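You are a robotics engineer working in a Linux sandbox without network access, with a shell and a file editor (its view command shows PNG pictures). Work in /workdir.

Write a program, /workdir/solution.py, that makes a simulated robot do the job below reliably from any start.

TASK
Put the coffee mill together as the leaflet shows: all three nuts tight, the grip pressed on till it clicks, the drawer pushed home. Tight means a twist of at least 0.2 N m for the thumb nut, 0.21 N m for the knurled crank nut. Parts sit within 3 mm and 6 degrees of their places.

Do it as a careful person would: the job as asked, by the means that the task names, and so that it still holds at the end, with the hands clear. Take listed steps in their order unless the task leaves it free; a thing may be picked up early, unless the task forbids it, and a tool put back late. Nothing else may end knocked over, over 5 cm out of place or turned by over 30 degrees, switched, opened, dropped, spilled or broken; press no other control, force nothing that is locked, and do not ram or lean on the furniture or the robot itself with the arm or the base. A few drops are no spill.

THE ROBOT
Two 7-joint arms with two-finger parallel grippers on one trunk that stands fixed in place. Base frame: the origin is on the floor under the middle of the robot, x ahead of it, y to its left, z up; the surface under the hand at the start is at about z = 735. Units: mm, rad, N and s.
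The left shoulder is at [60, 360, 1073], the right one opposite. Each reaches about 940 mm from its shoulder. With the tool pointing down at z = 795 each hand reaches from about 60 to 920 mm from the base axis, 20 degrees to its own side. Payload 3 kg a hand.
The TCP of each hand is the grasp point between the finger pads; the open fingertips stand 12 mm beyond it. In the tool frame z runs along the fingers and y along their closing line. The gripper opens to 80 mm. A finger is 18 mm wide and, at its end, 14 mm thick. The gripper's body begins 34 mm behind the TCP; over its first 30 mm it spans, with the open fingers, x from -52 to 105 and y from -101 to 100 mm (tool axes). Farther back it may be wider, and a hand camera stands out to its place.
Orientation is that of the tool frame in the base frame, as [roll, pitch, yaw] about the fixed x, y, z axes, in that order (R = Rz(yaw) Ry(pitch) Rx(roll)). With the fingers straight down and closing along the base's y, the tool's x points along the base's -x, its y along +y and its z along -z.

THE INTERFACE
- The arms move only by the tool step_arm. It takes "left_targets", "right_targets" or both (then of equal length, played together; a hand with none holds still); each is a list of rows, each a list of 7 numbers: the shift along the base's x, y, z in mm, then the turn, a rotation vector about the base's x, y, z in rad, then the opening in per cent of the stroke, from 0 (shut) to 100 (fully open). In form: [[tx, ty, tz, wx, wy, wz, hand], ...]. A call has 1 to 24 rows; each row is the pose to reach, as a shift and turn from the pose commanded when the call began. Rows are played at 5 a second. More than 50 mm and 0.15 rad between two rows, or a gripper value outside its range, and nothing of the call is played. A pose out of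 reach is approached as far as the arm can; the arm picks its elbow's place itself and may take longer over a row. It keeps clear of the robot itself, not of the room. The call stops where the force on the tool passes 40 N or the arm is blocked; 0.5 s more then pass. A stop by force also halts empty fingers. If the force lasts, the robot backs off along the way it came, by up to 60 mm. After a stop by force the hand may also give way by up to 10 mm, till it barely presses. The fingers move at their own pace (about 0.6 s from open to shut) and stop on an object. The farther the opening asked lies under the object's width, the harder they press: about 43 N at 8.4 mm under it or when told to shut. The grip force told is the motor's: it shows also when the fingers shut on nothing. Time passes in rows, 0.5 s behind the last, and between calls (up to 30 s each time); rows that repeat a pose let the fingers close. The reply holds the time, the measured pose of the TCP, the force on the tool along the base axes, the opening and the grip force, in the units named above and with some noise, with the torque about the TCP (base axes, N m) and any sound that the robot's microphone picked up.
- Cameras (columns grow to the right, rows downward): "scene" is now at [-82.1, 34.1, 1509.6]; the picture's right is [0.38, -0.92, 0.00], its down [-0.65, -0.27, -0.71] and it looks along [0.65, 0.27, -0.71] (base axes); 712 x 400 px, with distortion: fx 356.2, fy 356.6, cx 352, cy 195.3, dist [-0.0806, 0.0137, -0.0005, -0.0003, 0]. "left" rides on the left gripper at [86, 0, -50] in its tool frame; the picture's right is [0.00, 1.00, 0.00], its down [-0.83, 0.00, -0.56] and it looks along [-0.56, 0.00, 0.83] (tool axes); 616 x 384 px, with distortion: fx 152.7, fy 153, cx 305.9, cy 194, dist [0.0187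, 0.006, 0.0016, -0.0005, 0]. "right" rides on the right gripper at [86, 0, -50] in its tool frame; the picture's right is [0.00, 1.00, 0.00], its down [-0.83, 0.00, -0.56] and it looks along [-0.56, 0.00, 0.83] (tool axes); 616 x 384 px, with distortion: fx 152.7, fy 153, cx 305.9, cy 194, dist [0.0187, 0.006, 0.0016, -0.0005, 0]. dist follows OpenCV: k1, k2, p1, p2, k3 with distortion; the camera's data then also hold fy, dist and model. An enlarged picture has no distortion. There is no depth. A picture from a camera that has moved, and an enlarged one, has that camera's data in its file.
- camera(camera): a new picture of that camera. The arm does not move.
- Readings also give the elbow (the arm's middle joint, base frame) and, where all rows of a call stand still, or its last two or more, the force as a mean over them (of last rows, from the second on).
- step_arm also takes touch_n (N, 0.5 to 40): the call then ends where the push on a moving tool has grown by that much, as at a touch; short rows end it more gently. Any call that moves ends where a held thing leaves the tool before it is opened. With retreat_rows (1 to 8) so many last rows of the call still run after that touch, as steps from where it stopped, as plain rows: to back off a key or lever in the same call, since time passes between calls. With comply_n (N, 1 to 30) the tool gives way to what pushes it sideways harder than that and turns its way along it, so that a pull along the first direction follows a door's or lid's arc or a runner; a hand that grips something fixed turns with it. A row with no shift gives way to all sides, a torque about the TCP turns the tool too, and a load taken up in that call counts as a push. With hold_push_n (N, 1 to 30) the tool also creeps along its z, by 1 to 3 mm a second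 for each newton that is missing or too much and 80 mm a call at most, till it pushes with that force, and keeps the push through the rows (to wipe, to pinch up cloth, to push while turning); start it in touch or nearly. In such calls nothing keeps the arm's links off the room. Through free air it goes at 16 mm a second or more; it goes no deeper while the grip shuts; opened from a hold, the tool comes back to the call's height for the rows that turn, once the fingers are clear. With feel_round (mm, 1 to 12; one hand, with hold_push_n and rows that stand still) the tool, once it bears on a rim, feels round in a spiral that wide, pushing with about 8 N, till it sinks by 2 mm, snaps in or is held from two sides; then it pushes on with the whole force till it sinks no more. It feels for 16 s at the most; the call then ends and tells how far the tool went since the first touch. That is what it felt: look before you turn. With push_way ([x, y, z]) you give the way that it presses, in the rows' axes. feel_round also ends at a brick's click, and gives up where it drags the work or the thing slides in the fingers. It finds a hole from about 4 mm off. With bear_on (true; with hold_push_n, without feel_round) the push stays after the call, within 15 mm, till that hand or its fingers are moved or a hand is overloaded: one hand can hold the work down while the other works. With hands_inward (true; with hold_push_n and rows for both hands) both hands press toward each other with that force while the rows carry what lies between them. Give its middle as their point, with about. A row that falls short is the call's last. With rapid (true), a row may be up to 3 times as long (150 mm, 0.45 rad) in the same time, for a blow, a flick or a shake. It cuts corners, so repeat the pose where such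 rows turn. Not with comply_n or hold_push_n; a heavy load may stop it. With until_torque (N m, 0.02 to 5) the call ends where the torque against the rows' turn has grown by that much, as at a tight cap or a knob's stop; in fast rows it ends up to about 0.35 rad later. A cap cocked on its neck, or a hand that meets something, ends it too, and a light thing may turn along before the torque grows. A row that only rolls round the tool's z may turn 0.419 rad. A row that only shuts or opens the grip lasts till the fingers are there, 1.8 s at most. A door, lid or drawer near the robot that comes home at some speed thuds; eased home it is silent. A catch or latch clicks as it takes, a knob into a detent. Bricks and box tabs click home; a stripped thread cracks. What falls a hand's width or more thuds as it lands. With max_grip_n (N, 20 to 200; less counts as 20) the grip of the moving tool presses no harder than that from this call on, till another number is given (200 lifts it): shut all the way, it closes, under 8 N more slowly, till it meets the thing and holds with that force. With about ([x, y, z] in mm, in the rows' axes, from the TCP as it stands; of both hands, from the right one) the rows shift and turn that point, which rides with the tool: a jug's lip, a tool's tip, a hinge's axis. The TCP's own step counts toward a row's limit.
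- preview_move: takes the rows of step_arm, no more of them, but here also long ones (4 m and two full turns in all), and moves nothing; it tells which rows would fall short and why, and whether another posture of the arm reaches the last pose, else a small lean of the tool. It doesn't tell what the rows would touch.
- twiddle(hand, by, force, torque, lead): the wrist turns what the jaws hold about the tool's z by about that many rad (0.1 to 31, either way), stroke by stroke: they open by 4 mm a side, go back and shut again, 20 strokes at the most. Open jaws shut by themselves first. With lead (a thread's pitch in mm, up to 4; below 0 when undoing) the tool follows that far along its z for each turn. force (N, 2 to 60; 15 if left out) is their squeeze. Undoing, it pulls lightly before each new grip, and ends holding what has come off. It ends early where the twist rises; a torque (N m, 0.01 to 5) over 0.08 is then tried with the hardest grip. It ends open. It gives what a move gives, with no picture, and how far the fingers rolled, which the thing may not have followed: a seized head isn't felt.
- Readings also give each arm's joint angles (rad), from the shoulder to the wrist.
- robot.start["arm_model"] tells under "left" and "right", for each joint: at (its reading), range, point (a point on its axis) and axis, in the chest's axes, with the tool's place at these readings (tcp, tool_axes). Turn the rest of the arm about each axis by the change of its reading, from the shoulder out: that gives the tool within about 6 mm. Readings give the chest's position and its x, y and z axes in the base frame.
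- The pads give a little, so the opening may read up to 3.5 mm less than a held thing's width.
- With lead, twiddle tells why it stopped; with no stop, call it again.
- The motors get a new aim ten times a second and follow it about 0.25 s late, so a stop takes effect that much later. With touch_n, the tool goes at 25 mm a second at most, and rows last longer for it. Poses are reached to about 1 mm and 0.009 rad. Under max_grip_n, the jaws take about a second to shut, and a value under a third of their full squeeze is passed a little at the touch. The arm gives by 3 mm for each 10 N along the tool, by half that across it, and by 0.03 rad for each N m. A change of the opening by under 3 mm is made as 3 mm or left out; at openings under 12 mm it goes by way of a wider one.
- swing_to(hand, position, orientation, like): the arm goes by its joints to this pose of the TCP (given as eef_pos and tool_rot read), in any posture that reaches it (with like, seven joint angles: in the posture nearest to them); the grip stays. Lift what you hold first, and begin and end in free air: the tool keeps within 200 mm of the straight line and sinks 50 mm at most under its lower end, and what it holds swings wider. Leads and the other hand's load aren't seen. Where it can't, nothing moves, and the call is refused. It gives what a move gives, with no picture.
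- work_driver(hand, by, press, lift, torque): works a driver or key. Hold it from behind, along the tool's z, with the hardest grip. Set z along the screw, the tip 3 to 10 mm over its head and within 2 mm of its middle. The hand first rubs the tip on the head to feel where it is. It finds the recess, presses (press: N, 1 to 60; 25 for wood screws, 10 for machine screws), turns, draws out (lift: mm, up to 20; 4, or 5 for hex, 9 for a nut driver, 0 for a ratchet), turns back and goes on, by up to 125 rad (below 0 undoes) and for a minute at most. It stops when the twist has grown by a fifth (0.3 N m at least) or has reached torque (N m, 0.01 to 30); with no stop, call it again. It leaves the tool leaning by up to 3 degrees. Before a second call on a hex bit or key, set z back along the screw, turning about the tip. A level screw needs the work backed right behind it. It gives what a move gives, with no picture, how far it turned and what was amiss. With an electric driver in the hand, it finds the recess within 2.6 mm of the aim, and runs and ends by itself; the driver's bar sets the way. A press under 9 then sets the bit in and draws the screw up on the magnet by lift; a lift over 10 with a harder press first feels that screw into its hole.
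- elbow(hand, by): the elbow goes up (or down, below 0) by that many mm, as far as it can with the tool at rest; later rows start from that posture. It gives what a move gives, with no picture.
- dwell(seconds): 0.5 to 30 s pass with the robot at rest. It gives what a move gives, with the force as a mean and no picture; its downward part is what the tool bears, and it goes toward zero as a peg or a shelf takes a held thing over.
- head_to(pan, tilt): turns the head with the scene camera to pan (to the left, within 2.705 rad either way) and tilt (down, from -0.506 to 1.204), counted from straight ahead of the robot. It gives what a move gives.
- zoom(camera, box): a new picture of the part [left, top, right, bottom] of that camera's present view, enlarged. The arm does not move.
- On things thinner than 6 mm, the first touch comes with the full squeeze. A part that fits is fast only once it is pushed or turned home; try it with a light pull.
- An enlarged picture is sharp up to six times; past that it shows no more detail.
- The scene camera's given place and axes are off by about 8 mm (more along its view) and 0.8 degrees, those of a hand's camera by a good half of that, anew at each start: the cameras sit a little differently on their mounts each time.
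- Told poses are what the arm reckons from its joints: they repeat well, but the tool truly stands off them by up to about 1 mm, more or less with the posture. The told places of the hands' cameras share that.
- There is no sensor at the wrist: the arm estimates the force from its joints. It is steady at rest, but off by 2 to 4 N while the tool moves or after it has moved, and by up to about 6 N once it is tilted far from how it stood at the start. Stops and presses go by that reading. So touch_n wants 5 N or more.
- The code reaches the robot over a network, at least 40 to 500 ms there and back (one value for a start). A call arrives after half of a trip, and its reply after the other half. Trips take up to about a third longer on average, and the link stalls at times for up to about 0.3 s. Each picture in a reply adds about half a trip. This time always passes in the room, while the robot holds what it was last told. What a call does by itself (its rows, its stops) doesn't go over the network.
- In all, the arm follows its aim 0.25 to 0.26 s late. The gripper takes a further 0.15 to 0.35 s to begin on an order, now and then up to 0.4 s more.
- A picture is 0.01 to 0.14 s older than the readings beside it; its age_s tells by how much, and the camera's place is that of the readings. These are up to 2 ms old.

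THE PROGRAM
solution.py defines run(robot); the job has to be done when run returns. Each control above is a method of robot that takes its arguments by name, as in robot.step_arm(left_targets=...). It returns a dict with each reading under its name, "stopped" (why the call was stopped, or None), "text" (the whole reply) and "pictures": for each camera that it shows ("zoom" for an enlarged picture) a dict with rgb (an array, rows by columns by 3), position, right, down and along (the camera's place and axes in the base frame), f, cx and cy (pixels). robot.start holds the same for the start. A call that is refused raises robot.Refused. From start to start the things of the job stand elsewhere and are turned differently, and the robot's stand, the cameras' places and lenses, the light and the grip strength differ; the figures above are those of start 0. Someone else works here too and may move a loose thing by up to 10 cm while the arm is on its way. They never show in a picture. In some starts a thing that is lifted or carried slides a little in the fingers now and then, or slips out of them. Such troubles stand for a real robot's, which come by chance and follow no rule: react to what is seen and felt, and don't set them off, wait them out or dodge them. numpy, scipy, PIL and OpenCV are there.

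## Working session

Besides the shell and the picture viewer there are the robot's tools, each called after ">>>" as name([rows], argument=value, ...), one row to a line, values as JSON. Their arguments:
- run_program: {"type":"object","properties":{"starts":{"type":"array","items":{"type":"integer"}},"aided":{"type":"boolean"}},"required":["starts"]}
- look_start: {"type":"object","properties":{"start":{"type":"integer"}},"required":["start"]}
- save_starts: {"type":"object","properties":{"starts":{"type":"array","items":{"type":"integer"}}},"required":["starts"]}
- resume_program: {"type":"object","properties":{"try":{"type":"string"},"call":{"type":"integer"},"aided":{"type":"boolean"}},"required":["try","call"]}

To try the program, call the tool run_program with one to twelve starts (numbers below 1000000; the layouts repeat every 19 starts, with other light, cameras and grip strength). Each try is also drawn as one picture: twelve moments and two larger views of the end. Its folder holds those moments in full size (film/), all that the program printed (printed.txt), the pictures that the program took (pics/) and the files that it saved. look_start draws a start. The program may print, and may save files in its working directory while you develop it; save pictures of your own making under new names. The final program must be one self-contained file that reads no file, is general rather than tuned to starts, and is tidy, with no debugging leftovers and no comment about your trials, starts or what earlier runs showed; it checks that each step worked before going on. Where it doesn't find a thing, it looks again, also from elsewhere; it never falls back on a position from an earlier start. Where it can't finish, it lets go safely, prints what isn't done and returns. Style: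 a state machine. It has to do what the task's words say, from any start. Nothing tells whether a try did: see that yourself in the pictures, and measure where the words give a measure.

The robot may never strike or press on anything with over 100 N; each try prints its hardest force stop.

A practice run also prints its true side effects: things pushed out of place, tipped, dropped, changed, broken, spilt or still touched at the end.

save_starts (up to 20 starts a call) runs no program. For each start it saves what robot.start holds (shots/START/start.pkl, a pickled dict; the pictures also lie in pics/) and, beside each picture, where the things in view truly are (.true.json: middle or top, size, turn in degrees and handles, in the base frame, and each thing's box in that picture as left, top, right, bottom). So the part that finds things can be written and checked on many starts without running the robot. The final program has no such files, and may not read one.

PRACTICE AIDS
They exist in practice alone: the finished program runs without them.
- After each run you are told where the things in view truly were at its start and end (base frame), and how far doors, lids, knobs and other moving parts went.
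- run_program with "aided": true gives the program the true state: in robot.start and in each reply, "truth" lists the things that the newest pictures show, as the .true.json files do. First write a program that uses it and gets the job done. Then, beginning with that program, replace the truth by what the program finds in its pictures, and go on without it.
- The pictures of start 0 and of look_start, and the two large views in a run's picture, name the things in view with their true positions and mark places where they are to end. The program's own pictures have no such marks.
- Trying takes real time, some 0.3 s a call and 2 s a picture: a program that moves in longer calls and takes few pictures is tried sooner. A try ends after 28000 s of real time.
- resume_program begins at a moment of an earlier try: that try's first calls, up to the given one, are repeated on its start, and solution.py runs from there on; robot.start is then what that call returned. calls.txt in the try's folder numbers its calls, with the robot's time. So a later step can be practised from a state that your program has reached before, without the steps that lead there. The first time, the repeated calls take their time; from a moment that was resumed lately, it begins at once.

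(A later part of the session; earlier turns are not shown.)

>>> run_program(starts=[28,33,34,36,43,46], aided=true)

```text
start 28: the program ran to its end; ended at 1214 s after 247 calls; force stops 0; side effects: none; picture: runs/053_start28/film.png
truly, at the start (base frame, mm): coffee mill case middle [587.0, 388.0, 808.0], turned 32.0 degrees; ring burr middle [575.0, 611.0, 748.0], turned -98.0 degrees; burr spindle middle [662.0, 551.0, 804.0], turned -98.0 degrees; brass mill hopper middle [761.0, 693.0, 757.0], turned 100.0 degrees; bearing bridge middle [506.0, 715.0, 740.0], turned 84.0 degrees; mill crank middle [497.0, 123.0, 748.0], turned -111.0 degrees; wooden mill drawer middle [689.0, 198.0, 754.0], turned -74.0 degrees; thumb nut middle [720.0, 84.0, 742.0], turned -4.0 degrees; thumb nut middle [850.0, 170.0, 742.0], turned -147.0 degrees; knurled crank nut middle [699.0, 1.0, 745.0], turned 120.0 degrees; crank grip middle [665.0, -105.0, 752.0], turned -107.0 degrees; spindle block middle [662.0, 551.0, 742.0], turned -98.0 degrees; table up button middle [395.0, -60.0, 692.0], slid to -0.0 (shut 0.0, open 2.0); table down button middle [395.0, -103.0, 692.0], slid to -0.0 (shut 0.0, open 2.0)
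truly, at the end (base frame, mm): coffee mill case middle [587.0, 388.0, 808.0], turned 32.0 degrees; ring burr middle [588.0, 388.0, 814.0], turned -149.0 degrees; burr spindle middle [662.0, 551.0, 804.0], turned -103.0 degrees; brass mill hopper middle [761.0, 693.0, 757.0], turned 100.0 degrees; bearing bridge middle [506.0, 715.0, 740.0], turned 84.0 degrees; mill crank middle [497.0, 123.0, 748.0], turned -111.0 degrees; wooden mill drawer middle [689.0, 198.0, 754.0], turned -74.0 degrees; thumb nut middle [720.0, 84.0, 742.0], turned -4.0 degrees; thumb nut middle [850.0, 170.0, 742.0], turned -147.0 degrees; knurled crank nut middle [699.0, 1.0, 745.0], turned 120.0 degrees; crank grip middle [665.0, -105.0, 752.0], turned -107.0 degrees
truly, parts that move: table up button slides from 0 (shut) to 2 (open) mm: -0 at the start, -0 to -0 on the way, -0 at the end; table down button slides from 0 (shut) to 2 (open) mm: -0 at the start, -0 to -0 on the way, -0 at the end; sit-stand table top slides from 0 (shut) to 400 (open) mm: -0 at the start, -0 to -0 on the way, -0 at the end
Not done: spindle, hopper, bridge, thumb1, thumb2, crank, knurled, grip, drawer

start 33: the program ran to its end; ended at 3267 s after 1681 calls; force stops 0; side effects: none; picture: runs/053_start33/film.png
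truly, at the start (base frame, mm): coffee mill case middle [615.0, 409.0, 808.0], turned -2.0 degrees; ring burr middle [499.0, 634.0, 748.0], turned -20.0 degrees; burr spindle middle [637.0, 546.0, 804.0], turned -86.0 degrees; brass mill hopper middle [633.0, 706.0, 757.0], turned -125.0 degrees; bearing bridge middle [458.0, 813.0, 740.0], turned 143.0 degrees; mill crank middle [533.0, 267.0, 748.0], turned -136.0 degrees; wooden mill drawer middle [523.0, -43.0, 754.0], turned -77.0 degrees; thumb nut middle [732.0, 339.0, 742.0], turned -42.0 degrees; thumb nut middle [711.0, 257.0, 742.0], turned -38.0 degrees; knurled crank nut middle [466.0, 98.0, 745.0], turned 119.0 degrees; crank grip middle [640.0, 240.0, 752.0], turned 3.0 degrees; table up button middle [345.0, -10.0, 692.0], slid to -0.0 (shut 0.0, open 2.0); table down button middle [345.0, -53.0, 692.0], slid to -0.0 (shut 0.0, open 2.0); spindle block middle [637.0, 546.0, 742.0], turned -86.0 degrees
truly, at the end (base frame, mm): coffee mill case middle [629.0, 494.0, 808.0], turned -34.0 degrees; ring burr middle [629.0, 495.0, 814.0], turned -34.0 degrees; burr spindle middle [629.0, 495.0, 852.0], turned -81.0 degrees; brass mill hopper middle [629.0, 496.0, 837.0], turned 142.0 degrees; bearing bridge middle [629.0, 495.0, 866.0], turned 146.0 degrees; mill crank middle [667.0, 511.0, 904.0], turned 22.0 degrees; wooden mill drawer middle [523.0, -43.0, 754.0], turned -77.0 degrees; thumb nut middle [579.0, 528.0, 878.0], turned 91.0 degrees; thumb nut middle [679.0, 461.0, 878.0], turned -96.0 degrees; knurled crank nut middle [631.0, 496.0, 913.0], turned -56.0 degrees; crank grip middle [640.0, 240.0, 752.0], turned 3.0 degrees
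truly, parts that move: table up button slides from 0 (shut) to 2 (open) mm: -0 at the start, -0 to -0 on the way, -0 at the end; table down button slides from 0 (shut) to 2 (open) mm: -0 at the start, -0 to -0 on the way, -0 at the end; sit-stand table top slides from 0 (shut) to 400 (open) mm: -0 at the start, -0 to -0 on the way, -0 at the end
Not done: knurled, grip, drawer

start 34: the program ran to its end; ended at 1415 s after 781 calls; force stops 0; side effects: none; picture: runs/053_start34/film.png
truly, at the start (base frame, mm): coffee mill case middle [668.0, 395.0, 808.0], turned -177.0 degrees; ring burr middle [679.0, 266.0, 748.0], turned 179.0 degrees; burr spindle middle [578.0, 525.0, 804.0], turned -100.0 degrees; brass mill hopper middle [501.0, 712.0, 757.0], turned 153.0 degrees; bearing bridge middle [492.0, 462.0, 740.0], turned 98.0 degrees; mill crank middle [632.0, 30.0, 748.0], turned -121.0 degrees; wooden mill drawer middle [495.0, 148.0, 754.0], turned -12.0 degrees; thumb nut middle [709.0, 206.0, 742.0], turned -49.0 degrees; thumb nut middle [482.0, 290.0, 742.0], turned 22.0 degrees; knurled crank nut middle [821.0, -23.0, 745.0], turned 74.0 degrees; crank grip middle [660.0, -82.0, 752.0], turned 55.0 degrees; table up button middle [395.0, -60.0, 692.0], slid to -0.0 (shut 0.0, open 2.0); table down button middle [395.0, -103.0, 692.0], slid to -0.0 (shut 0.0, open 2.0); spindle block middle [578.0, 525.0, 742.0], turned -100.0 degrees
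truly, at the end (base frame, mm): coffee mill case middle [667.0, 394.0, 808.0], turned -176.0 degrees; ring burr middle [667.0, 394.0, 814.0], turned 3.0 degrees; burr spindle middle [668.0, 394.0, 852.0], turned -35.0 degrees; brass mill hopper middle [667.0, 394.0, 837.0], turned 141.0 degrees; bearing bridge middle [667.0, 395.0, 866.0], turned -176.0 degrees; mill crank middle [651.0, 357.0, 904.0], turned -114.0 degrees; wooden mill drawer middle [495.0, 148.0, 754.0], turned -12.0 degrees; thumb nut middle [608.0, 390.0, 878.0], turned -45.0 degrees; thumb nut middle [727.0, 398.0, 878.0], turned 31.0 degrees; knurled crank nut middle [668.0, 393.0, 913.0], turned -54.0 degrees; crank grip middle [660.0, -82.0, 752.0], turned 55.0 degrees
truly, parts that move: table up button slides from 0 (shut) to 2 (open) mm: -0 at the start, -0 to -0 on the way, -0 at the end; table down button slides from 0 (shut) to 2 (open) mm: -0 at the start, -0 to -0 on the way, -0 at the end; sit-stand table top slides from 0 (shut) to 400 (open) mm: -0 at the start, -0 to -0 on the way, -0 at the end
Not done: grip, drawer, laying the crank along the bridge

start 36: the program ran to its end; ended at 2177 s after 1149 calls; force stops 0; side effects: none; picture: runs/053_start36/film.png
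truly, at the start (base frame, mm): coffee mill case middle [666.0, -118.0, 808.0], turned -16.0 degrees; ring burr middle [514.0, -172.0, 748.0], turned -110.0 degrees; burr spindle middle [715.0, -340.0, 804.0], turned -55.0 degrees; brass mill hopper middle [570.0, -474.0, 757.0], turned -72.0 degrees; bearing bridge middle [538.0, 18.0, 740.0], turned -179.0 degrees; mill crank middle [742.0, -488.0, 748.0], turned -94.0 degrees; wooden mill drawer middle [820.0, -593.0, 754.0], turned 174.0 degrees; thumb nut middle [611.0, -782.0, 742.0], turned -98.0 degrees; thumb nut middle [613.0, -385.0, 742.0], turned -44.0 degrees; knurled crank nut middle [491.0, -612.0, 745.0], turned 81.0 degrees; crank grip middle [565.0, -648.0, 752.0], turned -158.0 degrees; spindle block middle [715.0, -340.0, 742.0], turned -55.0 degrees
truly, at the end (base frame, mm): coffee mill case middle [705.0, -87.0, 808.0], turned -23.0 degrees; ring burr middle [705.0, -87.0, 814.0], turned -23.0 degrees; burr spindle middle [705.0, -88.0, 852.0], turned -145.0 degrees; brass mill hopper middle [705.0, -87.0, 837.0], turned -37.0 degrees; bearing bridge middle [705.0, -87.0, 866.0], turned 157.0 degrees; mill crank middle [678.0, -117.0, 904.0], turned -134.0 degrees; wooden mill drawer middle [820.0, -593.0, 754.0], turned 174.0 degrees; thumb nut middle [650.0, -64.0, 878.0], turned -76.0 degrees; thumb nut middle [761.0, -110.0, 878.0], turned -62.0 degrees; knurled crank nut middle [705.0, -88.0, 913.0], turned 155.0 degrees; crank grip middle [565.0, -648.0, 752.0], turned -158.0 degrees
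truly, parts that move: sit-stand table top slides from 0 (shut) to 400 (open) mm: -0 at the start, -0 to -0 on the way, -0 at the end; table up button slides from 0 (shut) to 2 (open) mm: -0 at the start, -0 to -0 on the way, -0 at the end; table down button slides from 0 (shut) to 2 (open) mm: -0 at the start, -0 to -0 on the way, -0 at the end
Not done: knurled, grip, drawer

start 43: the program ran to its end; ended at 1367 s after 292 calls; force stops 0; side effects: none; picture: runs/053_start43/film.png
truly, at the start (base frame, mm): coffee mill case middle [685.0, 387.0, 808.0], turned -92.0 degrees; ring burr middle [726.0, 540.0, 748.0], turned -13.0 degrees; burr spindle middle [595.0, 522.0, 804.0], turned -93.0 degrees; brass mill hopper middle [469.0, 489.0, 757.0], turned -124.0 degrees; bearing bridge middle [602.0, 698.0, 740.0], turned 23.0 degrees; mill crank middle [643.0, 154.0, 748.0], turned -58.0 degrees; wooden mill drawer middle [487.0, 358.0, 754.0], turned 79.0 degrees; thumb nut middle [505.0, -12.0, 742.0], turned -130.0 degrees; thumb nut middle [544.0, 247.0, 742.0], turned -57.0 degrees; knurled crank nut middle [725.0, -81.0, 745.0], turned -129.0 degrees; crank grip middle [608.0, 12.0, 752.0], turned -84.0 degrees; spindle block middle [595.0, 522.0, 742.0], turned -93.0 degrees; table up button middle [395.0, -60.0, 692.0], slid to -0.0 (shut 0.0, open 2.0)
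truly, at the end (base frame, mm): coffee mill case middle [685.0, 387.0, 808.0], turned -92.0 degrees; ring burr middle [685.0, 387.0, 814.0], turned -92.0 degrees; burr spindle middle [595.0, 522.0, 804.0], turned -93.0 degrees; brass mill hopper middle [469.0, 489.0, 757.0], turned -124.0 degrees; bearing bridge middle [602.0, 698.0, 740.0], turned 23.0 degrees; mill crank middle [643.0, 154.0, 748.0], turned -58.0 degrees; wooden mill drawer middle [487.0, 358.0, 754.0], turned 79.0 degrees; thumb nut middle [505.0, -12.0, 742.0], turned -130.0 degrees; thumb nut middle [544.0, 247.0, 742.0], turned -57.0 degrees; knurled crank nut middle [725.0, -81.0, 745.0], turned -129.0 degrees; crank grip middle [608.0, 12.0, 752.0], turned -84.0 degrees
truly, parts that move: table up button slides from 0 (shut) to 2 (open) mm: -0 at the start, -0 to -0 on the way, -0 at the end; table down button slides from 0 (shut) to 2 (open) mm: -0 at the start, -0 to -0 on the way, -0 at the end; sit-stand table top slides from 0 (shut) to 400 (open) mm: -0 at the start, -0 to -0 on the way, -0 at the end
Not done: spindle, hopper, bridge, thumb1, thumb2, crank, knurled, grip, drawer

start 46: the program ran to its end; ended at 1739 s after 842 calls; force stops 0; side effects: none; picture: runs/053_start46/film.png
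truly, at the start (base frame, mm): coffee mill case middle [483.0, 439.0, 808.0], turned 2.0 degrees; ring burr middle [442.0, 641.0, 748.0], turned 166.0 degrees; burr spindle middle [554.0, 575.0, 804.0], turned -64.0 degrees; brass mill hopper middle [699.0, 640.0, 757.0], turned -15.0 degrees; bearing bridge middle [461.0, 805.0, 740.0], turned -30.0 degrees; mill crank middle [456.0, 57.0, 748.0], turned 82.0 degrees; wooden mill drawer middle [709.0, 310.0, 754.0], turned 43.0 degrees; thumb nut middle [705.0, 477.0, 742.0], turned -146.0 degrees; thumb nut middle [520.0, 88.0, 742.0], turned -140.0 degrees; knurled crank nut middle [419.0, 186.0, 745.0], turned -142.0 degrees; crank grip middle [530.0, -54.0, 752.0], turned 2.0 degrees; spindle block middle [554.0, 575.0, 742.0], turned -64.0 degrees; table up button middle [345.0, -10.0, 692.0], slid to -0.0 (shut 0.0, open 2.0); table down button middle [345.0, -53.0, 692.0], slid to -0.0 (shut 0.0, open 2.0); sit-stand table top middle [696.0, 395.0, 688.0], slid to -0.0 (shut 0.0, open 400.0)
truly, at the end (base frame, mm): coffee mill case middle [483.0, 438.0, 808.0], turned 2.0 degrees; ring burr middle [483.0, 438.0, 814.0], turned -178.0 degrees; burr spindle middle [483.0, 438.0, 852.0], turned 153.0 degrees; brass mill hopper middle [482.0, 437.0, 837.0], turned -74.0 degrees; bearing bridge middle [483.0, 438.0, 866.0], turned 2.0 degrees; mill crank middle [474.0, 399.0, 904.0], turned -104.0 degrees; wooden mill drawer middle [709.0, 310.0, 754.0], turned 43.0 degrees; thumb nut middle [423.0, 436.0, 878.0], turned -157.0 degrees; thumb nut middle [543.0, 441.0, 878.0], turned -146.0 degrees; knurled crank nut middle [483.0, 437.0, 913.0], turned -52.0 degrees; crank grip middle [530.0, -54.0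, 752.0], turned 2.0 degrees
truly, parts that move: table up button slides from 0 (shut) to 2 (open) mm: -0 at the start, -0 to -0 on the way, -0 at the end; table down button slides from 0 (shut) to 2 (open) mm: -0 at the start, -0 to -0 on the way, -0 at the end; sit-stand table top slides from 0 (shut) to 400 (open) mm: -0 at the start, -0 to -0 on the way, -0 at the end
Not done: grip, drawer, laying the crank along the bridge
```

```bash
cd /workdir; cp final_v1.py solution.py; for n in 28 43; do echo "=== $n"; grep -v "TOUCH" runs/053_start$n/log.txt | cut -c1-190 | head -62 | tail -50; done
```

```text
=== 28
   [27] find thumb 0.75 True [848.18 170.33 734.48] yaw 0.00 tilt [0. 0.]
   FOUND case [588.4  389.8  734.54] yaw 32.18 tilt [-0.02  0.04] False
   FOUND leaflet [873.27 596.15 734.41] yaw -88.02 tilt [-0.    0.01] False
   FOUND block [663.1  553.09 734.5 ] yaw 82.64 tilt [-0.   -0.01] False
   FOUND ring [575.85 613.09 734.5 ] yaw 96.95 tilt [-0. -0.] False
   FOUND spindle [663.1  553.09 748.5 ] yaw 82.64 tilt [-0.   -0.01] False
   FOUND hopper [761.7  695.13 734.51] yaw -0.00 tilt [ 0. -0.] False
   FOUND bridge [505.92 716.1  734.37] yaw 84.42 tilt [0.01 0.01] False
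   FOUND thumb1 [718.86  84.37 734.49] yaw 0.00 tilt [-0.  0.] False
   FOUND thumb2 [848.18 170.33 734.48] yaw 0.00 tilt [0. 0.] False
   FOUND crank [509.68 159.47 734.51] yaw -111.11 tilt [0.01 0.  ] False
   FOUND knurled [701.5    3.11 734.51] yaw -0.00 tilt [ 0. -0.] False
   FOUND grip [ 667.31 -103.04  734.49] yaw 0.00 tilt [-0.  0.] False
   FOUND drawer [657.09 189.74 734.48] yaw -74.37 tilt [-0.04 -0.  ] False
>>> PLAN ring 3.4 left True [ 0.  0. 21.] yaw -150.00 tilt [0. 0.]
>>> on_fetch ring t 14.8 w 79.9 call 27
   [30] fit ring [575.07 611.76 735.16] yaw -98.82 tilt [ 0.03 -0.01] share 0.80 | moved [-0.57 -0.86  0.67] yaw -1.93 tilt [ 0.03 -0.01]
>>> PLAN ring 3.3 left True [ 0.  0. 21.] yaw 30.00 tilt [0. 0.]
>>> on_fetch ring t 51.7 w 57.0 call 30
   [32] fit ring [574.98 611.82 735.2 ] yaw -98.53 tilt [ 0.03 -0.02] share 0.81 | moved [-0.05 -0.1   0.04] yaw 0.29 tilt [ 0.01 -0.01]
   [34] fit ring [576.98 615.04 735.21] yaw -98.53 tilt [ 0.03 -0.01] share 0.01 | moved [0.77 0.12 0.01] yaw 0.00 tilt [0. 0.]
fetch: the ring is not where it was
>>> on_recover ring t 58.1 w 57.0 call 34
>>> on_search ring t 63.4 w 67.1 call 36
   SPOT 41 ring [574.97 611.82] TRUE [([506.0, 590.0, 748.0], -98.0, 0)]
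   [41] fit ring [517.48 603.58 755.17] yaw -92.60 tilt [68.5  57.36] share 0.47 | moved [0.85 0.52 1.31] yaw 0.15 tilt [ 1.49 -2.8 ]
   [41] recognise ring 0.29 0.29 [-1.35 -0.05 -0.05] lean 89 [517.48 603.58 755.17] yaw -92.60 tilt [68.5  57.36]
   [41] fit ring [515.47 607.15 755.61] yaw -80.85 tilt [69.66 58.79] share 0.44 | moved [1.86 1.95 0.51] yaw -0.05 tilt [1.34 0.2 ]
   [41] recognise ring 0.23 0.23 [-1.22 -0.07 -0.06] lean 91 [515.47 607.15 755.61] yaw -80.85 tilt [69.66 58.79]
   [41] fit ring [520.   601.99 755.71] yaw -67.62 tilt [85.36 31.35] share 0.43 | moved [1.35 0.72 0.79] yaw -0.09 tilt [ 2.02 -2.79]
   [41] recognise ring 0.24 0.24 [-1.26 -0.07 -0.05] lean 91 [520.   601.99 755.71] yaw -67.62 tilt [85.36 31.35]
   [41] fit ring [518.17 602.54 755.46] yaw -72.65 tilt [84.45 30.64] share 0.52 | moved [-0.28 -0.14 -0.17] yaw 0.11 tilt [ 0.02 -0.53]
   [41] recognise ring 0.26 0.26 [-1.32 -0.05 -0.03] lean 90 [518.17 602.54 755.46] yaw -72.65 tilt [84.45 30.64]
   [41] fit ring [521.07 600.93 755.67] yaw -42.97 tilt [90.73 -0.02] share 0.38 | moved [-0.59  0.18  0.75] yaw 0.01 tilt [0.73 1.47]
   [41] recognise ring 0.19 0.19 [-1.33 -0.05 -0.03] lean 91 [521.07 600.93 755.67] yaw -42.97 tilt [90.73 -0.02]
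   [41] fit ring [488.   609.14 755.49] yaw 35.90 tilt [89.97  0.05] share 0.42 | moved [-0.29 -0.    1.08] yaw -0.03 tilt [-0.03  2.6 ]
   [41] recognise ring 0.23 0.23 [-0.5  -0.04 -0.02] lean 90 [488.   609.14 755.49] yaw 35.90 tilt [89.97  0.05]
   [41] fit ring [517.   606.14 755.77] yaw -25.01 tilt [ 85.97 -31.38] share 0.44 | moved [ 0.13  0.35 -0.04] yaw 0.01 tilt [ 1.11 -1.39]
   [41] recognise ring 0.24 0.24 [-1.08 -0.07 -0.07] lean 92 [517.   606.14 755.77] yaw -25.01 tilt [ 85.97 -31.38]
   [41] fit ring [518.32 602.36 755.38] yaw -32.53 tilt [ 84.41 -30.79] share 0.43 | moved [-0.08  0.   -0.17] yaw -0.01 tilt [-0.27 -0.29]
   [41] recognise ring 0.24 0.24 [-1.34 -0.05 -0.03] lean 90 [518.32 602.36 755.38] yaw -32.53 tilt [ 84.41 -30.79]
   [41] fit ring [510.48 592.25 755.93] yaw -172.04 tilt [ 70.25 -59.23] share 0.39 | moved [ 0.06  0.53 -0.15] yaw 0.03 tilt [ 1.64 -0.98]
   [41] recognise ring 0.00 0.22 [-0.2  -0.02 -0.01] lean 92 [510.48 592.25 755.93] yaw -172.04 tilt [ 70.25 -59.23]
   [41] fit ring [496.82 586.34 755.64] yaw 166.93 tilt [ 69.14 -58.67] share 0.53 | moved [ 0.64 -0.34  0.37] yaw 0.22 tilt [-0.6  -1.76]
   [41] recognise ring 0.25 0.25 [-1.35 -0.05 -0.02] lean 91 [496.82 586.34 755.64] yaw 166.93 tilt [ 69.14 -58.67]
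   [41] fit ring [506.39 590.55 734.48] yaw 82.39 tilt [-0.    0.01] share 0.93 | moved [ 1.53  1.3  -0.05] yaw -3.16 tilt [-0.    0.01]
   [41] recognise ring 0.77 0.77 [-0.98 -0.04 -0.02] lean 0 [506.39 590.55 734.48] yaw 82.39 tilt [-0.    0.01]
   [41] fit ring [506.41 590.59 734.48] yaw 61.32 tilt [-0.01  0.  ] share 0.84 | moved [ 0.94  1.79 -0.04] yaw -0.90 tilt [-0.01  0.  ]
   [41] recognise ring 0.74 0.74 [-0.97 -0.05 -0.04] lean 0 [506.41 590.59 734.48] yaw 61.32 tilt [-0.01  0.  ]
   [41] fit ring [506.38 590.67 761.51] yaw -0.67 tilt [152.68  94.11] share 0.60 | moved [-0.05  1.52 -0.01] yaw -0.41 tilt [-0.55 -0.34]
=== 43
   [27] find grip 0.73 True [608.64  13.3  734.48] yaw 0.00 tilt [-0.  0.]
   FOUND case [684.35 388.85 734.31] yaw -92.12 tilt [-0.02  0.02] False
   FOUND leaflet [836.02 584.53 734.46] yaw -92.49 tilt [-0.   -0.01] False
   FOUND block [594.89 523.67 734.42] yaw 86.98 tilt [ 0.01 -0.02] False
   FOUND ring [725.89 541.99 734.48] yaw 166.65 tilt [-0. -0.] False
   FOUND spindle [594.89 523.67 748.42] yaw 86.98 tilt [ 0.01 -0.02] False
   FOUND hopper [468.15 490.19 734.92] yaw -0.02 tilt [ 0.07 -0.03] False
   FOUND bridge [601.47 700.49 734.41] yaw 22.87 tilt [0.   0.03] False
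   FOUND thumb1 [544.17 246.29 734.5 ] yaw 0.00 tilt [-0.  0.] False
   FOUND thumb2 [506.1  -11.4  734.48] yaw 0.00 tilt [0.01 0.  ] False
   FOUND crank [622.65 186.51 734.5 ] yaw -57.94 tilt [ 0. -0.] False
   FOUND knurled [725.17 -78.17 734.5 ] yaw 0.00 tilt [-0. -0.] False
   FOUND grip [608.64  13.3  734.48] yaw 0.00 tilt [-0.  0.] False
   FOUND drawer [517.23 352.74 734.49] yaw 78.60 tilt [0.01 0.08] False
>>> PLAN ring 3.4 left False [ 0.  0. 27.] yaw 120.00 tilt [0. 0.]
>>> on_fetch ring t 13.8 w 80.0 call 27
   [30] fit ring [726.52 540.28 734.57] yaw 167.63 tilt [-0.04 -0.  ] share 0.80 | moved [ 0.42 -0.2   0.09] yaw 0.98 tilt [-0.04 -0.  ]
   [32] fit ring [726.27 540.04 734.78] yaw 167.96 tilt [-0.09 -0.02] share 0.91 | moved [ 0.41 -0.68  0.21] yaw 0.33 tilt [-0.05 -0.01]
   [32] fit ring [726.26 540.65 735.18] yaw 167.48 tilt [-0.16 -0.15] share 0.72 | moved [ 0.14 -0.6   0.4 ] yaw -0.49 tilt [-0.07 -0.13]
   [35] fit ring [726.99 540.65 735.03] yaw 168.33 tilt [-0.28  0.03] share 0.91 | moved [-0.72 -0.16 -0.15] yaw 0.85 tilt [-0.12  0.18]
   [37] fit ring [726.08 540.33 764.4 ] yaw 168.33 tilt [-0.26 -0.01] share 0.83 | moved [-0.02  0.01 -0.03] yaw -0.00 tilt [-0.01  0.01]
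   [37] fit ring [726.13 540.19 764.32] yaw 168.40 tilt [-0.21  0.06] share 0.85 | moved [-0.1   0.14 -0.11] yaw 0.07 tilt [0.04 0.08]
>>> on_relay ring t 60.3 w 40.3 call 37
   [40] fit ring [517.26  87.98 759.53] yaw 120.03 tilt [-0.13 -0.02] share 0.27 | moved [ 0.02  0.04 -0.  ] yaw -0.00 tilt [-0.   -0.01]
   [40] fit ring [517.53  88.71 758.1 ] yaw 119.91 tilt [-2.5  -1.72] share 0.39 | moved [ 0.51 -0.55 -1.44] yaw -0.12 tilt [-2.38 -1.71]
   [40] fit ring [517.62  88.76 758.14] yaw 119.50 tilt [-2.51 -1.68] share 0.39 | moved [-0.   -0.1   0.04] yaw -0.41 tilt [-0.02  0.06]
   [40] fit ring [517.08  87.98 755.37] yaw 120.23 tilt [-0.14 -0.54] share 0.81 | moved [ 0.58 -0.69 -0.17] yaw 0.20 tilt [-0.02 -0.53]
   [40] fit ring [517.08  87.99 755.38] yaw 120.23 tilt [-0.15 -0.54] share 0.80 | moved [-0.09  0.49 -0.16] yaw 0.21 tilt [2.98 1.15]
   [40] fit ring [517.07  87.98 755.37] yaw 120.23 tilt [-0.14 -0.54] share 0.80 | moved [ 1.21 -1.83  0.91] yaw 0.19 tilt [-3.02 -2.2 ]
>>> PLAN ring 3.3 left True [ 0.  0. 21.] yaw -150.00 tilt [0. 0.]
>>> on_fetch ring t 78.3 w 54.5 call 44
   [46] fit ring [517.42  87.54 734.65] yaw 118.81 tilt [-0.03  0.04] share 0.81 | moved [0.11 0.6  0.13] yaw -1.19 tilt [-0.03  0.04]
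   [48] fit ring [517.85  87.37 734.78] yaw 118.80 tilt [-0.   -0.02] share 0.91 | moved [-0.35 -0.29  0.13] yaw -0.01 tilt [ 0.03 -0.06]
   [48] fit ring [517.62  87.51 734.93] yaw 119.20 tilt [ 0.03 -0.1 ] share 0.72 | moved [0.24 0.13 0.16] yaw 0.39 tilt [ 0.03 -0.08]
   [51] fit ring [517.53  87.36 734.96] yaw 118.70 tilt [ 0.07 -0.09] share 0.94 | moved [-0.09  0.15  0.03] yaw -0.50 tilt [0.04 0.01]
   [53] fit ring [517.65  87.92 764.57] yaw 118.70 tilt [ 0.07 -0.09] share 0.91 | moved [-0.04  0.    0.  ] yaw 0.00 tilt [-0.    0.01]
   [53] fit ring [517.75  87.86 764.52] yaw 118.76 tilt [ 0.04 -0.04] share 0.92 | moved [-0.15 -0.06 -0.05] yaw 0.06 tilt [-0.03  0.05]
>>> on_fit ring t 90.3 w 40.6 call 53
   [56] fit ring [684.17 388.57 820.05] yaw 87.95 tilt [-0.04  0.23] share 0.88 | moved [-0.03  0.02 -0.01] yaw 0.02 tilt [0.01 0.  ]
   [56] fit ring [684.18 388.57 820.05] yaw 88.17 tilt [-0.04  0.22] share 0.87 | moved [-0.03  0.01 -0.01] yaw 0.24 tilt [ 0.01 -0.01]
   [57] fit x [684.51 387.63 734.31] yaw -92.23 tilt [-0.01  0.03] share 0.89 | moved [1.21 0.2  0.  ] yaw -0.12 tilt [0.   0.01]
   [59] down 0 [0.28 0.21 7.26] yaw -0.35 tilt [ 0.14 -0.21]
   [60] fit ring [684.3  387.85 808.07] yaw 87.43 tilt [ 0.17 -0.24] share 0.97 | moved [-0.02  0.02  0.  ] yaw 0.01 tilt [ 0.01 -0.  ]
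   [60] fit ring [684.31 387.85 808.06] yaw 87.67 tilt [ 0.17 -0.25] share 0.96 | moved [-0.03  0.01 -0.  ] yaw 0.26 tilt [ 0.01 -0.  ]
   [60] seen [0.28 0.21 7.26] yaw -0.35 tilt [ 0.14 -0.21]
>>> on_check ring t 105.3 w 49.6 call 62
   [63] fit x [684.61 387.65 734.29] yaw -92.16 tilt [-0.01  0.03] share 0.92 | moved [-0.02  0.1  -0.02] yaw 0.08 tilt [ 0.01 -0.  ]
   [64] fit ring [684.77 387.1  801.01] yaw 87.24 tilt [-0.02 -0.06] share 0.97 | moved [-0.5  -0.17 -0.78] yaw -0.17 tilt [-0.03 -0.03]
   [64] inspect ring 0.97 [-0.5  -0.17  0.22] yaw -0.60 tilt [-0.03 -0.03]
   TRUE [([685.0, 387.0, 814.0], -92.0, 0)] case [([685.0, 387.0, 808.0], -92.0, 0)] crank [([643.0, 154.0, 748.0], -58.0, 0)]
```

```bash
cd /workdir && for n in 33 36; do echo "=== $n"; sed -n '/PLAN knurled/,$p' runs/053_start$n/log.txt | grep -v " fit " | cut -c1-170 | head -64; done
```

```text
=== 33
>>> PLAN knurled 1.5 left True [ 0.  0. 16.] yaw -75.00 tilt [0. 0.]
>>> on_fetch knurled t 1097.4 w 30.5 call 412
>>> on_fit knurled t 1119.0 w 29.0 call 422
   [427] down 0 [-0.47 -0.4   7.49] yaw -0.11 tilt [-0.33  0.07]
   [428] seen [-0.47 -0.4   7.49] yaw -0.11 tilt [-0.33  0.07]
>>> on_fasten knurled t 1133.1 w 37.0 call 430
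   [435] swung [0.866, 0.51, 0.066, 1.73, -0.194, 0.003, 0.157] [ 525.6  283.6 1074.7] yaw 54.67 tilt [  0.57 128.49]
   ! 439 elbow ['left hand out of reach, approached as far as the arm can: row 1']
   [442] inspect knurled 0.66 [-0.02 -0.29  6.37] yaw 168.49 tilt [-0.2 -0.3]
stroke 0 turned -1.0 [-0.03, -0.01, 0.05, 0.03, -0.03, -0.04]
stroke 6 turned -6.0 [0.06, 0.01, -0.03, 0.02, -0.09, -0.11]
stroke 12 turned 51.0 [-0.17, -0.05, -0.23, -0.07, -0.06, -0.03]
stroke 18 turned 51.0 [-0.04, 0.1, -0.08, -0.02, -0.06, 0.02]
stroke 24 turned 53.0 [-0.02, 0.02, -0.07, -0.1, -0.02, -0.09]
stroke 25 turned 68.0 [0.21, 0.01, -0.07, 0.02, -0.14, 0.1]
stroke 26 turned 69.0 [-0.08, 0.13, 0.07, -0.03, -0.06, -0.01]
stroke 27 turned 69.0 [-0.14, 0.03, -0.02, -0.1, 0.06, 0.22]
stroke 28 turned 69.0 [-0.15, 0.03, -0.09, 0.05, -0.08, -0.12]
stroke 29 turned 70.0 [0.04, 0.03, 0.1, -0.07, -0.06, 0.0]
stroke 30 turned 69.0 [0.02, -0.19, -0.05, 0.18, -0.06, 0.13]
stroke 31 turned 69.0 [-0.05, 0.13, -0.07, 0.02, 0.04, -0.1]
stroke 32 turned 69.0 [0.06, -0.05, -0.16, 0.04, 0.03, 0.04]
stroke 33 turned 49.0 [-0.03, 0.17, 0.14, 0.4, 0.52, 0.63]
stroke 34 turned 67.0 [0.13, 0.16, 0.29, 0.23, 0.31, 0.36]
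stroke 35 turned 43.0 [0.17, 0.43, 0.32, 0.2, 0.45, 0.55]
stroke 36 turned 65.0 [0.21, 0.43, 0.18, 0.37, 0.54, 0.34]
   ! 820 step_arm ['stopped in row 2 (left hand): the held thing left the tool; the commanded pose is now the measured one']
stroke 37 turned 3.0 [0.44, 0.33, 0.62, 0.26, 0.32, 0.01]
stroke 38 turned 0.0 [-0.11, 0.11, -0.03, -0.02, -0.15, 0.03]
stroke 39 turned 0.0 [-0.17, -0.04, -0.11, -0.04, 0.12, 0.44]
stroke 40 turned 0.0 [0.08, 0.37, 0.59, 0.47, 0.22, 0.4]
stroke 41 turned 1.0 [0.4, 0.19, 0.57, 0.63, 0.2, 0.11]
stroke 42 turned 0.0 [0.2, 0.04, -0.01, -0.06, 0.07, 0.04]
fasten: the case is not where it was
>>> on_recover knurled t 1794.3 w 41.5 call 877
>>> on_search knurled t 1810.3 w 51.5 call 882
>>> on_fasten knurled t 1821.6 w 79.5 call 889
   [894] swung [0.922, 0.552, 0.035, 1.662, -0.112, 0.026, 0.087] [ 522.   304.7 1075. ] yaw 55.01 tilt [ -0.36 128.32]
   [900] inspect knurled 0.45 [ 0.01 -0.93 -0.85] yaw 167.39 tilt [-0.79  0.15]
stroke 0 turned 0.0 [-0.03, -0.01, 0.05, 0.03, -0.03, -0.04, 0.08, 0.09, -0.16, -0.08, -0.03, 0.0]
   ! 974 step_arm ['stopped in row 1 (left hand): the held thing left the tool; the commanded pose is now the measured one']
stroke 6 turned 0.0 [0.06, 0.01, -0.03, 0.02, -0.09, -0.11, 0.05, -0.1, -0.04, 0.13, -0.08, -0.22]
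   ! 996 step_arm ['stopped in row 1 (left hand): the held thing left the tool; the commanded pose is now the measured one']
stroke 12 turned -1.0 [-0.17, -0.05, -0.23, -0.07, -0.06, -0.03, 0.01, 0.0, 0.04, 0.14, 0.03, -0.06]
stroke 18 turned 0.0 [-0.04, 0.1, -0.08, -0.02, -0.06, 0.02, -0.01, -0.13, -0.35, -0.09, -0.1, -0.16]
stroke 24 turned 0.0 [-0.02, 0.02, -0.07, -0.1, -0.02, -0.09, -0.1, -0.01, -0.03, 0.06, -0.1, -0.24]
stroke 25 turned 0.0 [0.21, 0.01, -0.07, 0.02, -0.14, 0.1, 0.03, -0.13, -0.1, -0.02, 0.05, -0.08]
stroke 26 turned 0.0 [-0.08, 0.13, 0.07, -0.03, -0.06, -0.01, -0.01, 0.0, 0.19, -0.11, -0.03, -0.06]
stroke 27 turned 0.0 [-0.14, 0.03, -0.02, -0.1, 0.06, 0.22, -0.11, -0.07, 0.01, -0.12, -0.15, 0.03]
stroke 28 turned 0.0 [-0.15, 0.03, -0.09, 0.05, -0.08, -0.12, 0.08, 0.03, 0.11, -0.08, 0.15, -0.06]
stroke 29 turned 0.0 [0.04, 0.03, 0.1, -0.07, -0.06, 0.0, 0.03, 0.06, 0.06, 0.09, -0.08, 0.06]
stroke 30 turned 0.0 [0.02, -0.19, -0.05, 0.18, -0.06, 0.13, 0.11, -0.12, 0.06, -0.05, 0.0, -0.05]
stroke 31 turned 0.0 [-0.05, 0.13, -0.07, 0.02, 0.04, -0.1, -0.05, -0.11, -0.1, -0.08, -0.1, 0.0]
fasten: the case is not where it was
>>> on_recover knurled t 2344.0 w 41.0 call 1224
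>>> on_search knurled t 2360.9 w 51.0 call 1229
>>> on_fasten knurled t 2374.5 w 80.0 call 1237
   [1242] swung [0.944, 0.682, 0.04, 1.445, -0.091, 0.113, 0.063] [ 531.7  347.  1074.5] yaw 55.92 tilt [ -0.57 128.32]
   [1248] inspect knurled 0.52 [-0.16 -1.2  -0.71] yaw 166.77 tilt [-1.35  0.24]
stroke 0 turned 0.0 [-0.03, -0.01, 0.05, 0.03, -0.03, -0.04, 0.08, 0.09, -0.16, -0.08, -0.03, 0.0, -0.04, 0.12, 0.09, -0.27, 0.07, -0.12]
stroke 6 turned 4.0 [0.06, 0.01, -0.03, 0.02, -0.09, -0.11, 0.05, -0.1, -0.04, 0.13, -0.08, -0.22, 0.6, 0.21, 0.44, 0.7, 0.27, 0.41]
stroke 12 turned 1.0 [-0.17, -0.05, -0.23, -0.07, -0.06, -0.03, 0.01, 0.0, 0.04, 0.14, 0.03, -0.06, 0.11, -0.1, 0.15, 0.48, 0.05, 0.16]
stroke 18 turned 0.0 [-0.04, 0.1, -0.08, -0.02, -0.06, 0.02, -0.01, -0.13, -0.35, -0.09, -0.1, -0.16, 0.46, 0.45, 0.28, 0.69, 0.3, 0.48]
   ! 1449 step_arm ['stopped in row 2 (left hand): the held thing left the tool; the commanded pose is now the measured one']
=== 36
>>> PLAN knurled 1.5 right True [ 0.  0. 16.] yaw 15.00 tilt [0. 0.]
>>> on_fetch knurled t 717.4 w 30.7 call 241
>>> on_fit knurled t 745.1 w 28.5 call 251
   ! 256 step_arm ["stopped in row 7 (right hand): TOUCH"]
   [256] down 0 [-0.16 -0.09 11.61] yaw -0.05 tilt [0.03 0.11]
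   [258] down 1 [-0.82  0.43  5.81] yaw -0.05 tilt [0.03 0.11]
   [259] seen [-0.82  0.43  5.81] yaw -0.05 tilt [0.03 0.11]
>>> on_fasten knurled t 759.6 w 37.4 call 261
   [266] swung [-0.012, 0.084, 0.81, 2.375, 0.616, -0.236, -0.576] [ 545.2  -23.5 1074.6] yaw -38.17 tilt [  0.37 128.49]
   ! 270 elbow ['right hand out of reach, approached as far as the arm can: row 1']
   [273] inspect knurled 0.69 [-0.24  0.05  7.49] yaw -82.52 tilt [0.39 0.03]
stroke 0 turned 14.0 [-0.04, -0.07, -0.02, -0.11, -0.09, -0.11]
stroke 6 turned -55.0 [-0.07, -0.2, -0.16, -0.01, -0.1, -0.04]
stroke 12 turned 49.0 [0.01, -0.12, 0.02, -0.13, -0.02, -0.1]
stroke 18 turned 49.0 [-0.16, -0.08, -0.01, -0.15, -0.02, -0.11]
stroke 24 turned 50.0 [0.0, 0.03, 0.06, 0.07, -0.06, 0.06]
stroke 25 turned 68.0 [-0.16, -0.16, -0.08, 0.04, -0.04, -0.07]
stroke 26 turned 62.0 [-0.01, -0.15, -0.02, -0.13, 0.06, -0.15]
stroke 27 turned 46.0 [0.02, -0.04, 0.05, 0.04, -0.08, -0.1]
stroke 28 turned 69.0 [-0.18, -0.03, 0.1, -0.06, 0.01, 0.03]
stroke 29 turned 70.0 [0.0, 0.07, 0.1, -0.16, -0.01, -0.02]
stroke 30 turned 69.0 [-0.06, -0.05, 0.06, -0.1, -0.02, 0.07]
stroke 31 turned 70.0 [0.01, -0.13, 0.02, 0.03, 0.08, -0.18]
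stroke 32 turned 70.0 [0.05, -0.15, -0.2, -0.12, -0.03, 0.06]
stroke 33 turned 69.0 [-0.1, -0.22, 0.07, 0.01, -0.08, -0.01]
stroke 34 turned 69.0 [-0.03, -0.04, 0.02, 0.02, 0.21, 0.18]
stroke 35 turned 59.0 [0.05, 0.08, 0.23, 0.23, 0.38, 0.21]
stroke 36 turned 48.0 [0.37, 0.33, 0.49, 0.46, 0.36, 0.13]
stroke 37 turned 56.0 [0.28, 0.35, 0.24, 0.42, 0.25, 0.47]
   ! 661 step_arm ['stopped in row 2 (right hand): the held thing left the tool; the commanded pose is now the measured one']
stroke 38 turned 7.0 [0.36, 0.06, 0.35, 0.44, 0.16, 0.01]
stroke 39 turned 0.0 [-0.24, -0.32, -0.23, -0.09, -0.04, -0.06]
stroke 40 turned 1.0 [-0.32, -0.13, -0.34, -0.22, -0.05, -0.14]
stroke 41 turned -1.0 [-0.07, -0.06, -0.12, -0.08, -0.06, 0.05]
stroke 42 turned 0.0 [-0.15, -0.1, -0.01, -0.02, -0.09, -0.06]
stroke 43 turned 0.0 [-0.04, -0.05, -0.07, 0.03, 0.0, -0.17]
fasten: the case is not where it was
>>> on_recover knurled t 1363.3 w 41.0 call 717
>>> on_search knurled t 1378.8 w 50.9 call 722
>>> on_fasten knurled t 1459.3 w 80.0 call 747
   [752] swung [0.469, 0.019, 0.178, 2.461, 0.096, -0.237, -0.084] [ 551.2    5.5 1074.9] yaw -35.24 tilt [  0.57 128.49]
   ! 756 elbow ['right hand out of reach, approached as far as the arm can: row 1']
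   [759] inspect knurled 0.68 [0.1  1.43 0.62] yaw -85.34 tilt [-0.54 -1.34]
stroke 0 turned 18.0 [-0.04, -0.07, -0.02, -0.11, -0.09, -0.11, -0.23, -0.12, 0.01, 0.25, 0.3, 0.39]
stroke 6 turned 3.0 [-0.07, -0.2, -0.16, -0.01, -0.1, -0.04, 0.12, 0.26, 0.32, 0.04, 0.11, 0.2]
stroke 12 turned 2.0 [0.01, -0.12, 0.02, -0.13, -0.02, -0.1, 0.09, 0.07, 0.28, 0.11, 0.19, 0.45]
   ! 916 step_arm ['stopped in row 2 (right hand): the held thing left the tool; the commanded pose is now the measured one']
   ! 934 step_arm ['stopped in row 2 (right hand): the held thing left the tool; the commanded pose is now the measured one']
stroke 18 turned 0.0 [-0.16, -0.08, -0.01, -0.15, -0.02, -0.11, -0.01, -0.14, -0.28, -0.18, 0.0, -0.08]
   ! 962 step_arm ['stopped in row 2 (right hand): the held thing left the tool; the commanded pose is now the measured one']
   ! 992 step_arm ['stopped in row 1 (right hand): the held thing left the tool; the commanded pose is now the measured one']
stroke 24 turned -2.0 [0.0, 0.03, 0.06, 0.07, -0.06, 0.06, -0.05, 0.05, -0.06, 0.14, -0.03, -0.03]
stroke 25 turned -1.0 [-0.16, -0.16, -0.08, 0.04, -0.04, -0.07, -0.02, -0.12, -0.08, 0.02, -0.21, -0.07]
stroke 26 turned 0.0 [-0.01, -0.15, -0.02, -0.13, 0.06, -0.15, 0.0, -0.14, -0.08, 0.01, -0.14, -0.04]
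stroke 27 turned -1.0 [0.02, -0.04, 0.05, 0.04, -0.08, -0.1, -0.1, -0.1, -0.13, 0.11, -0.1, 0.05]
stroke 28 turned 0.0 [-0.18, -0.03, 0.1, -0.06, 0.01, 0.03, -0.02, -0.02, 0.01, 0.04, 0.04, 0.12]
stroke 29 turned 0.0 [0.0, 0.07, 0.1, -0.16, -0.01, -0.02, 0.13, -0.2, -0.03, 0.03, 0.08, 0.07]
stroke 30 turned -1.0 [-0.06, -0.05, 0.06, -0.1, -0.02, 0.07, 0.03, -0.08, 0.05, 0.04, 0.02, 0.1]
stroke 31 turned 0.0 [0.01, -0.13, 0.02, 0.03, 0.08, -0.18, -0.03, 0.09, 0.0, -0.09, -0.06, -0.04]
fasten: the case is not where it was
>>> on_recover knurled t 1960.5 w 40.6 call 1083
>>> on_search knurled t 1976.3 w 50.6 call 1088
search: the case is not to be found
>>> on_finish knurled t 2150.1 w 79.7 call 1144
```

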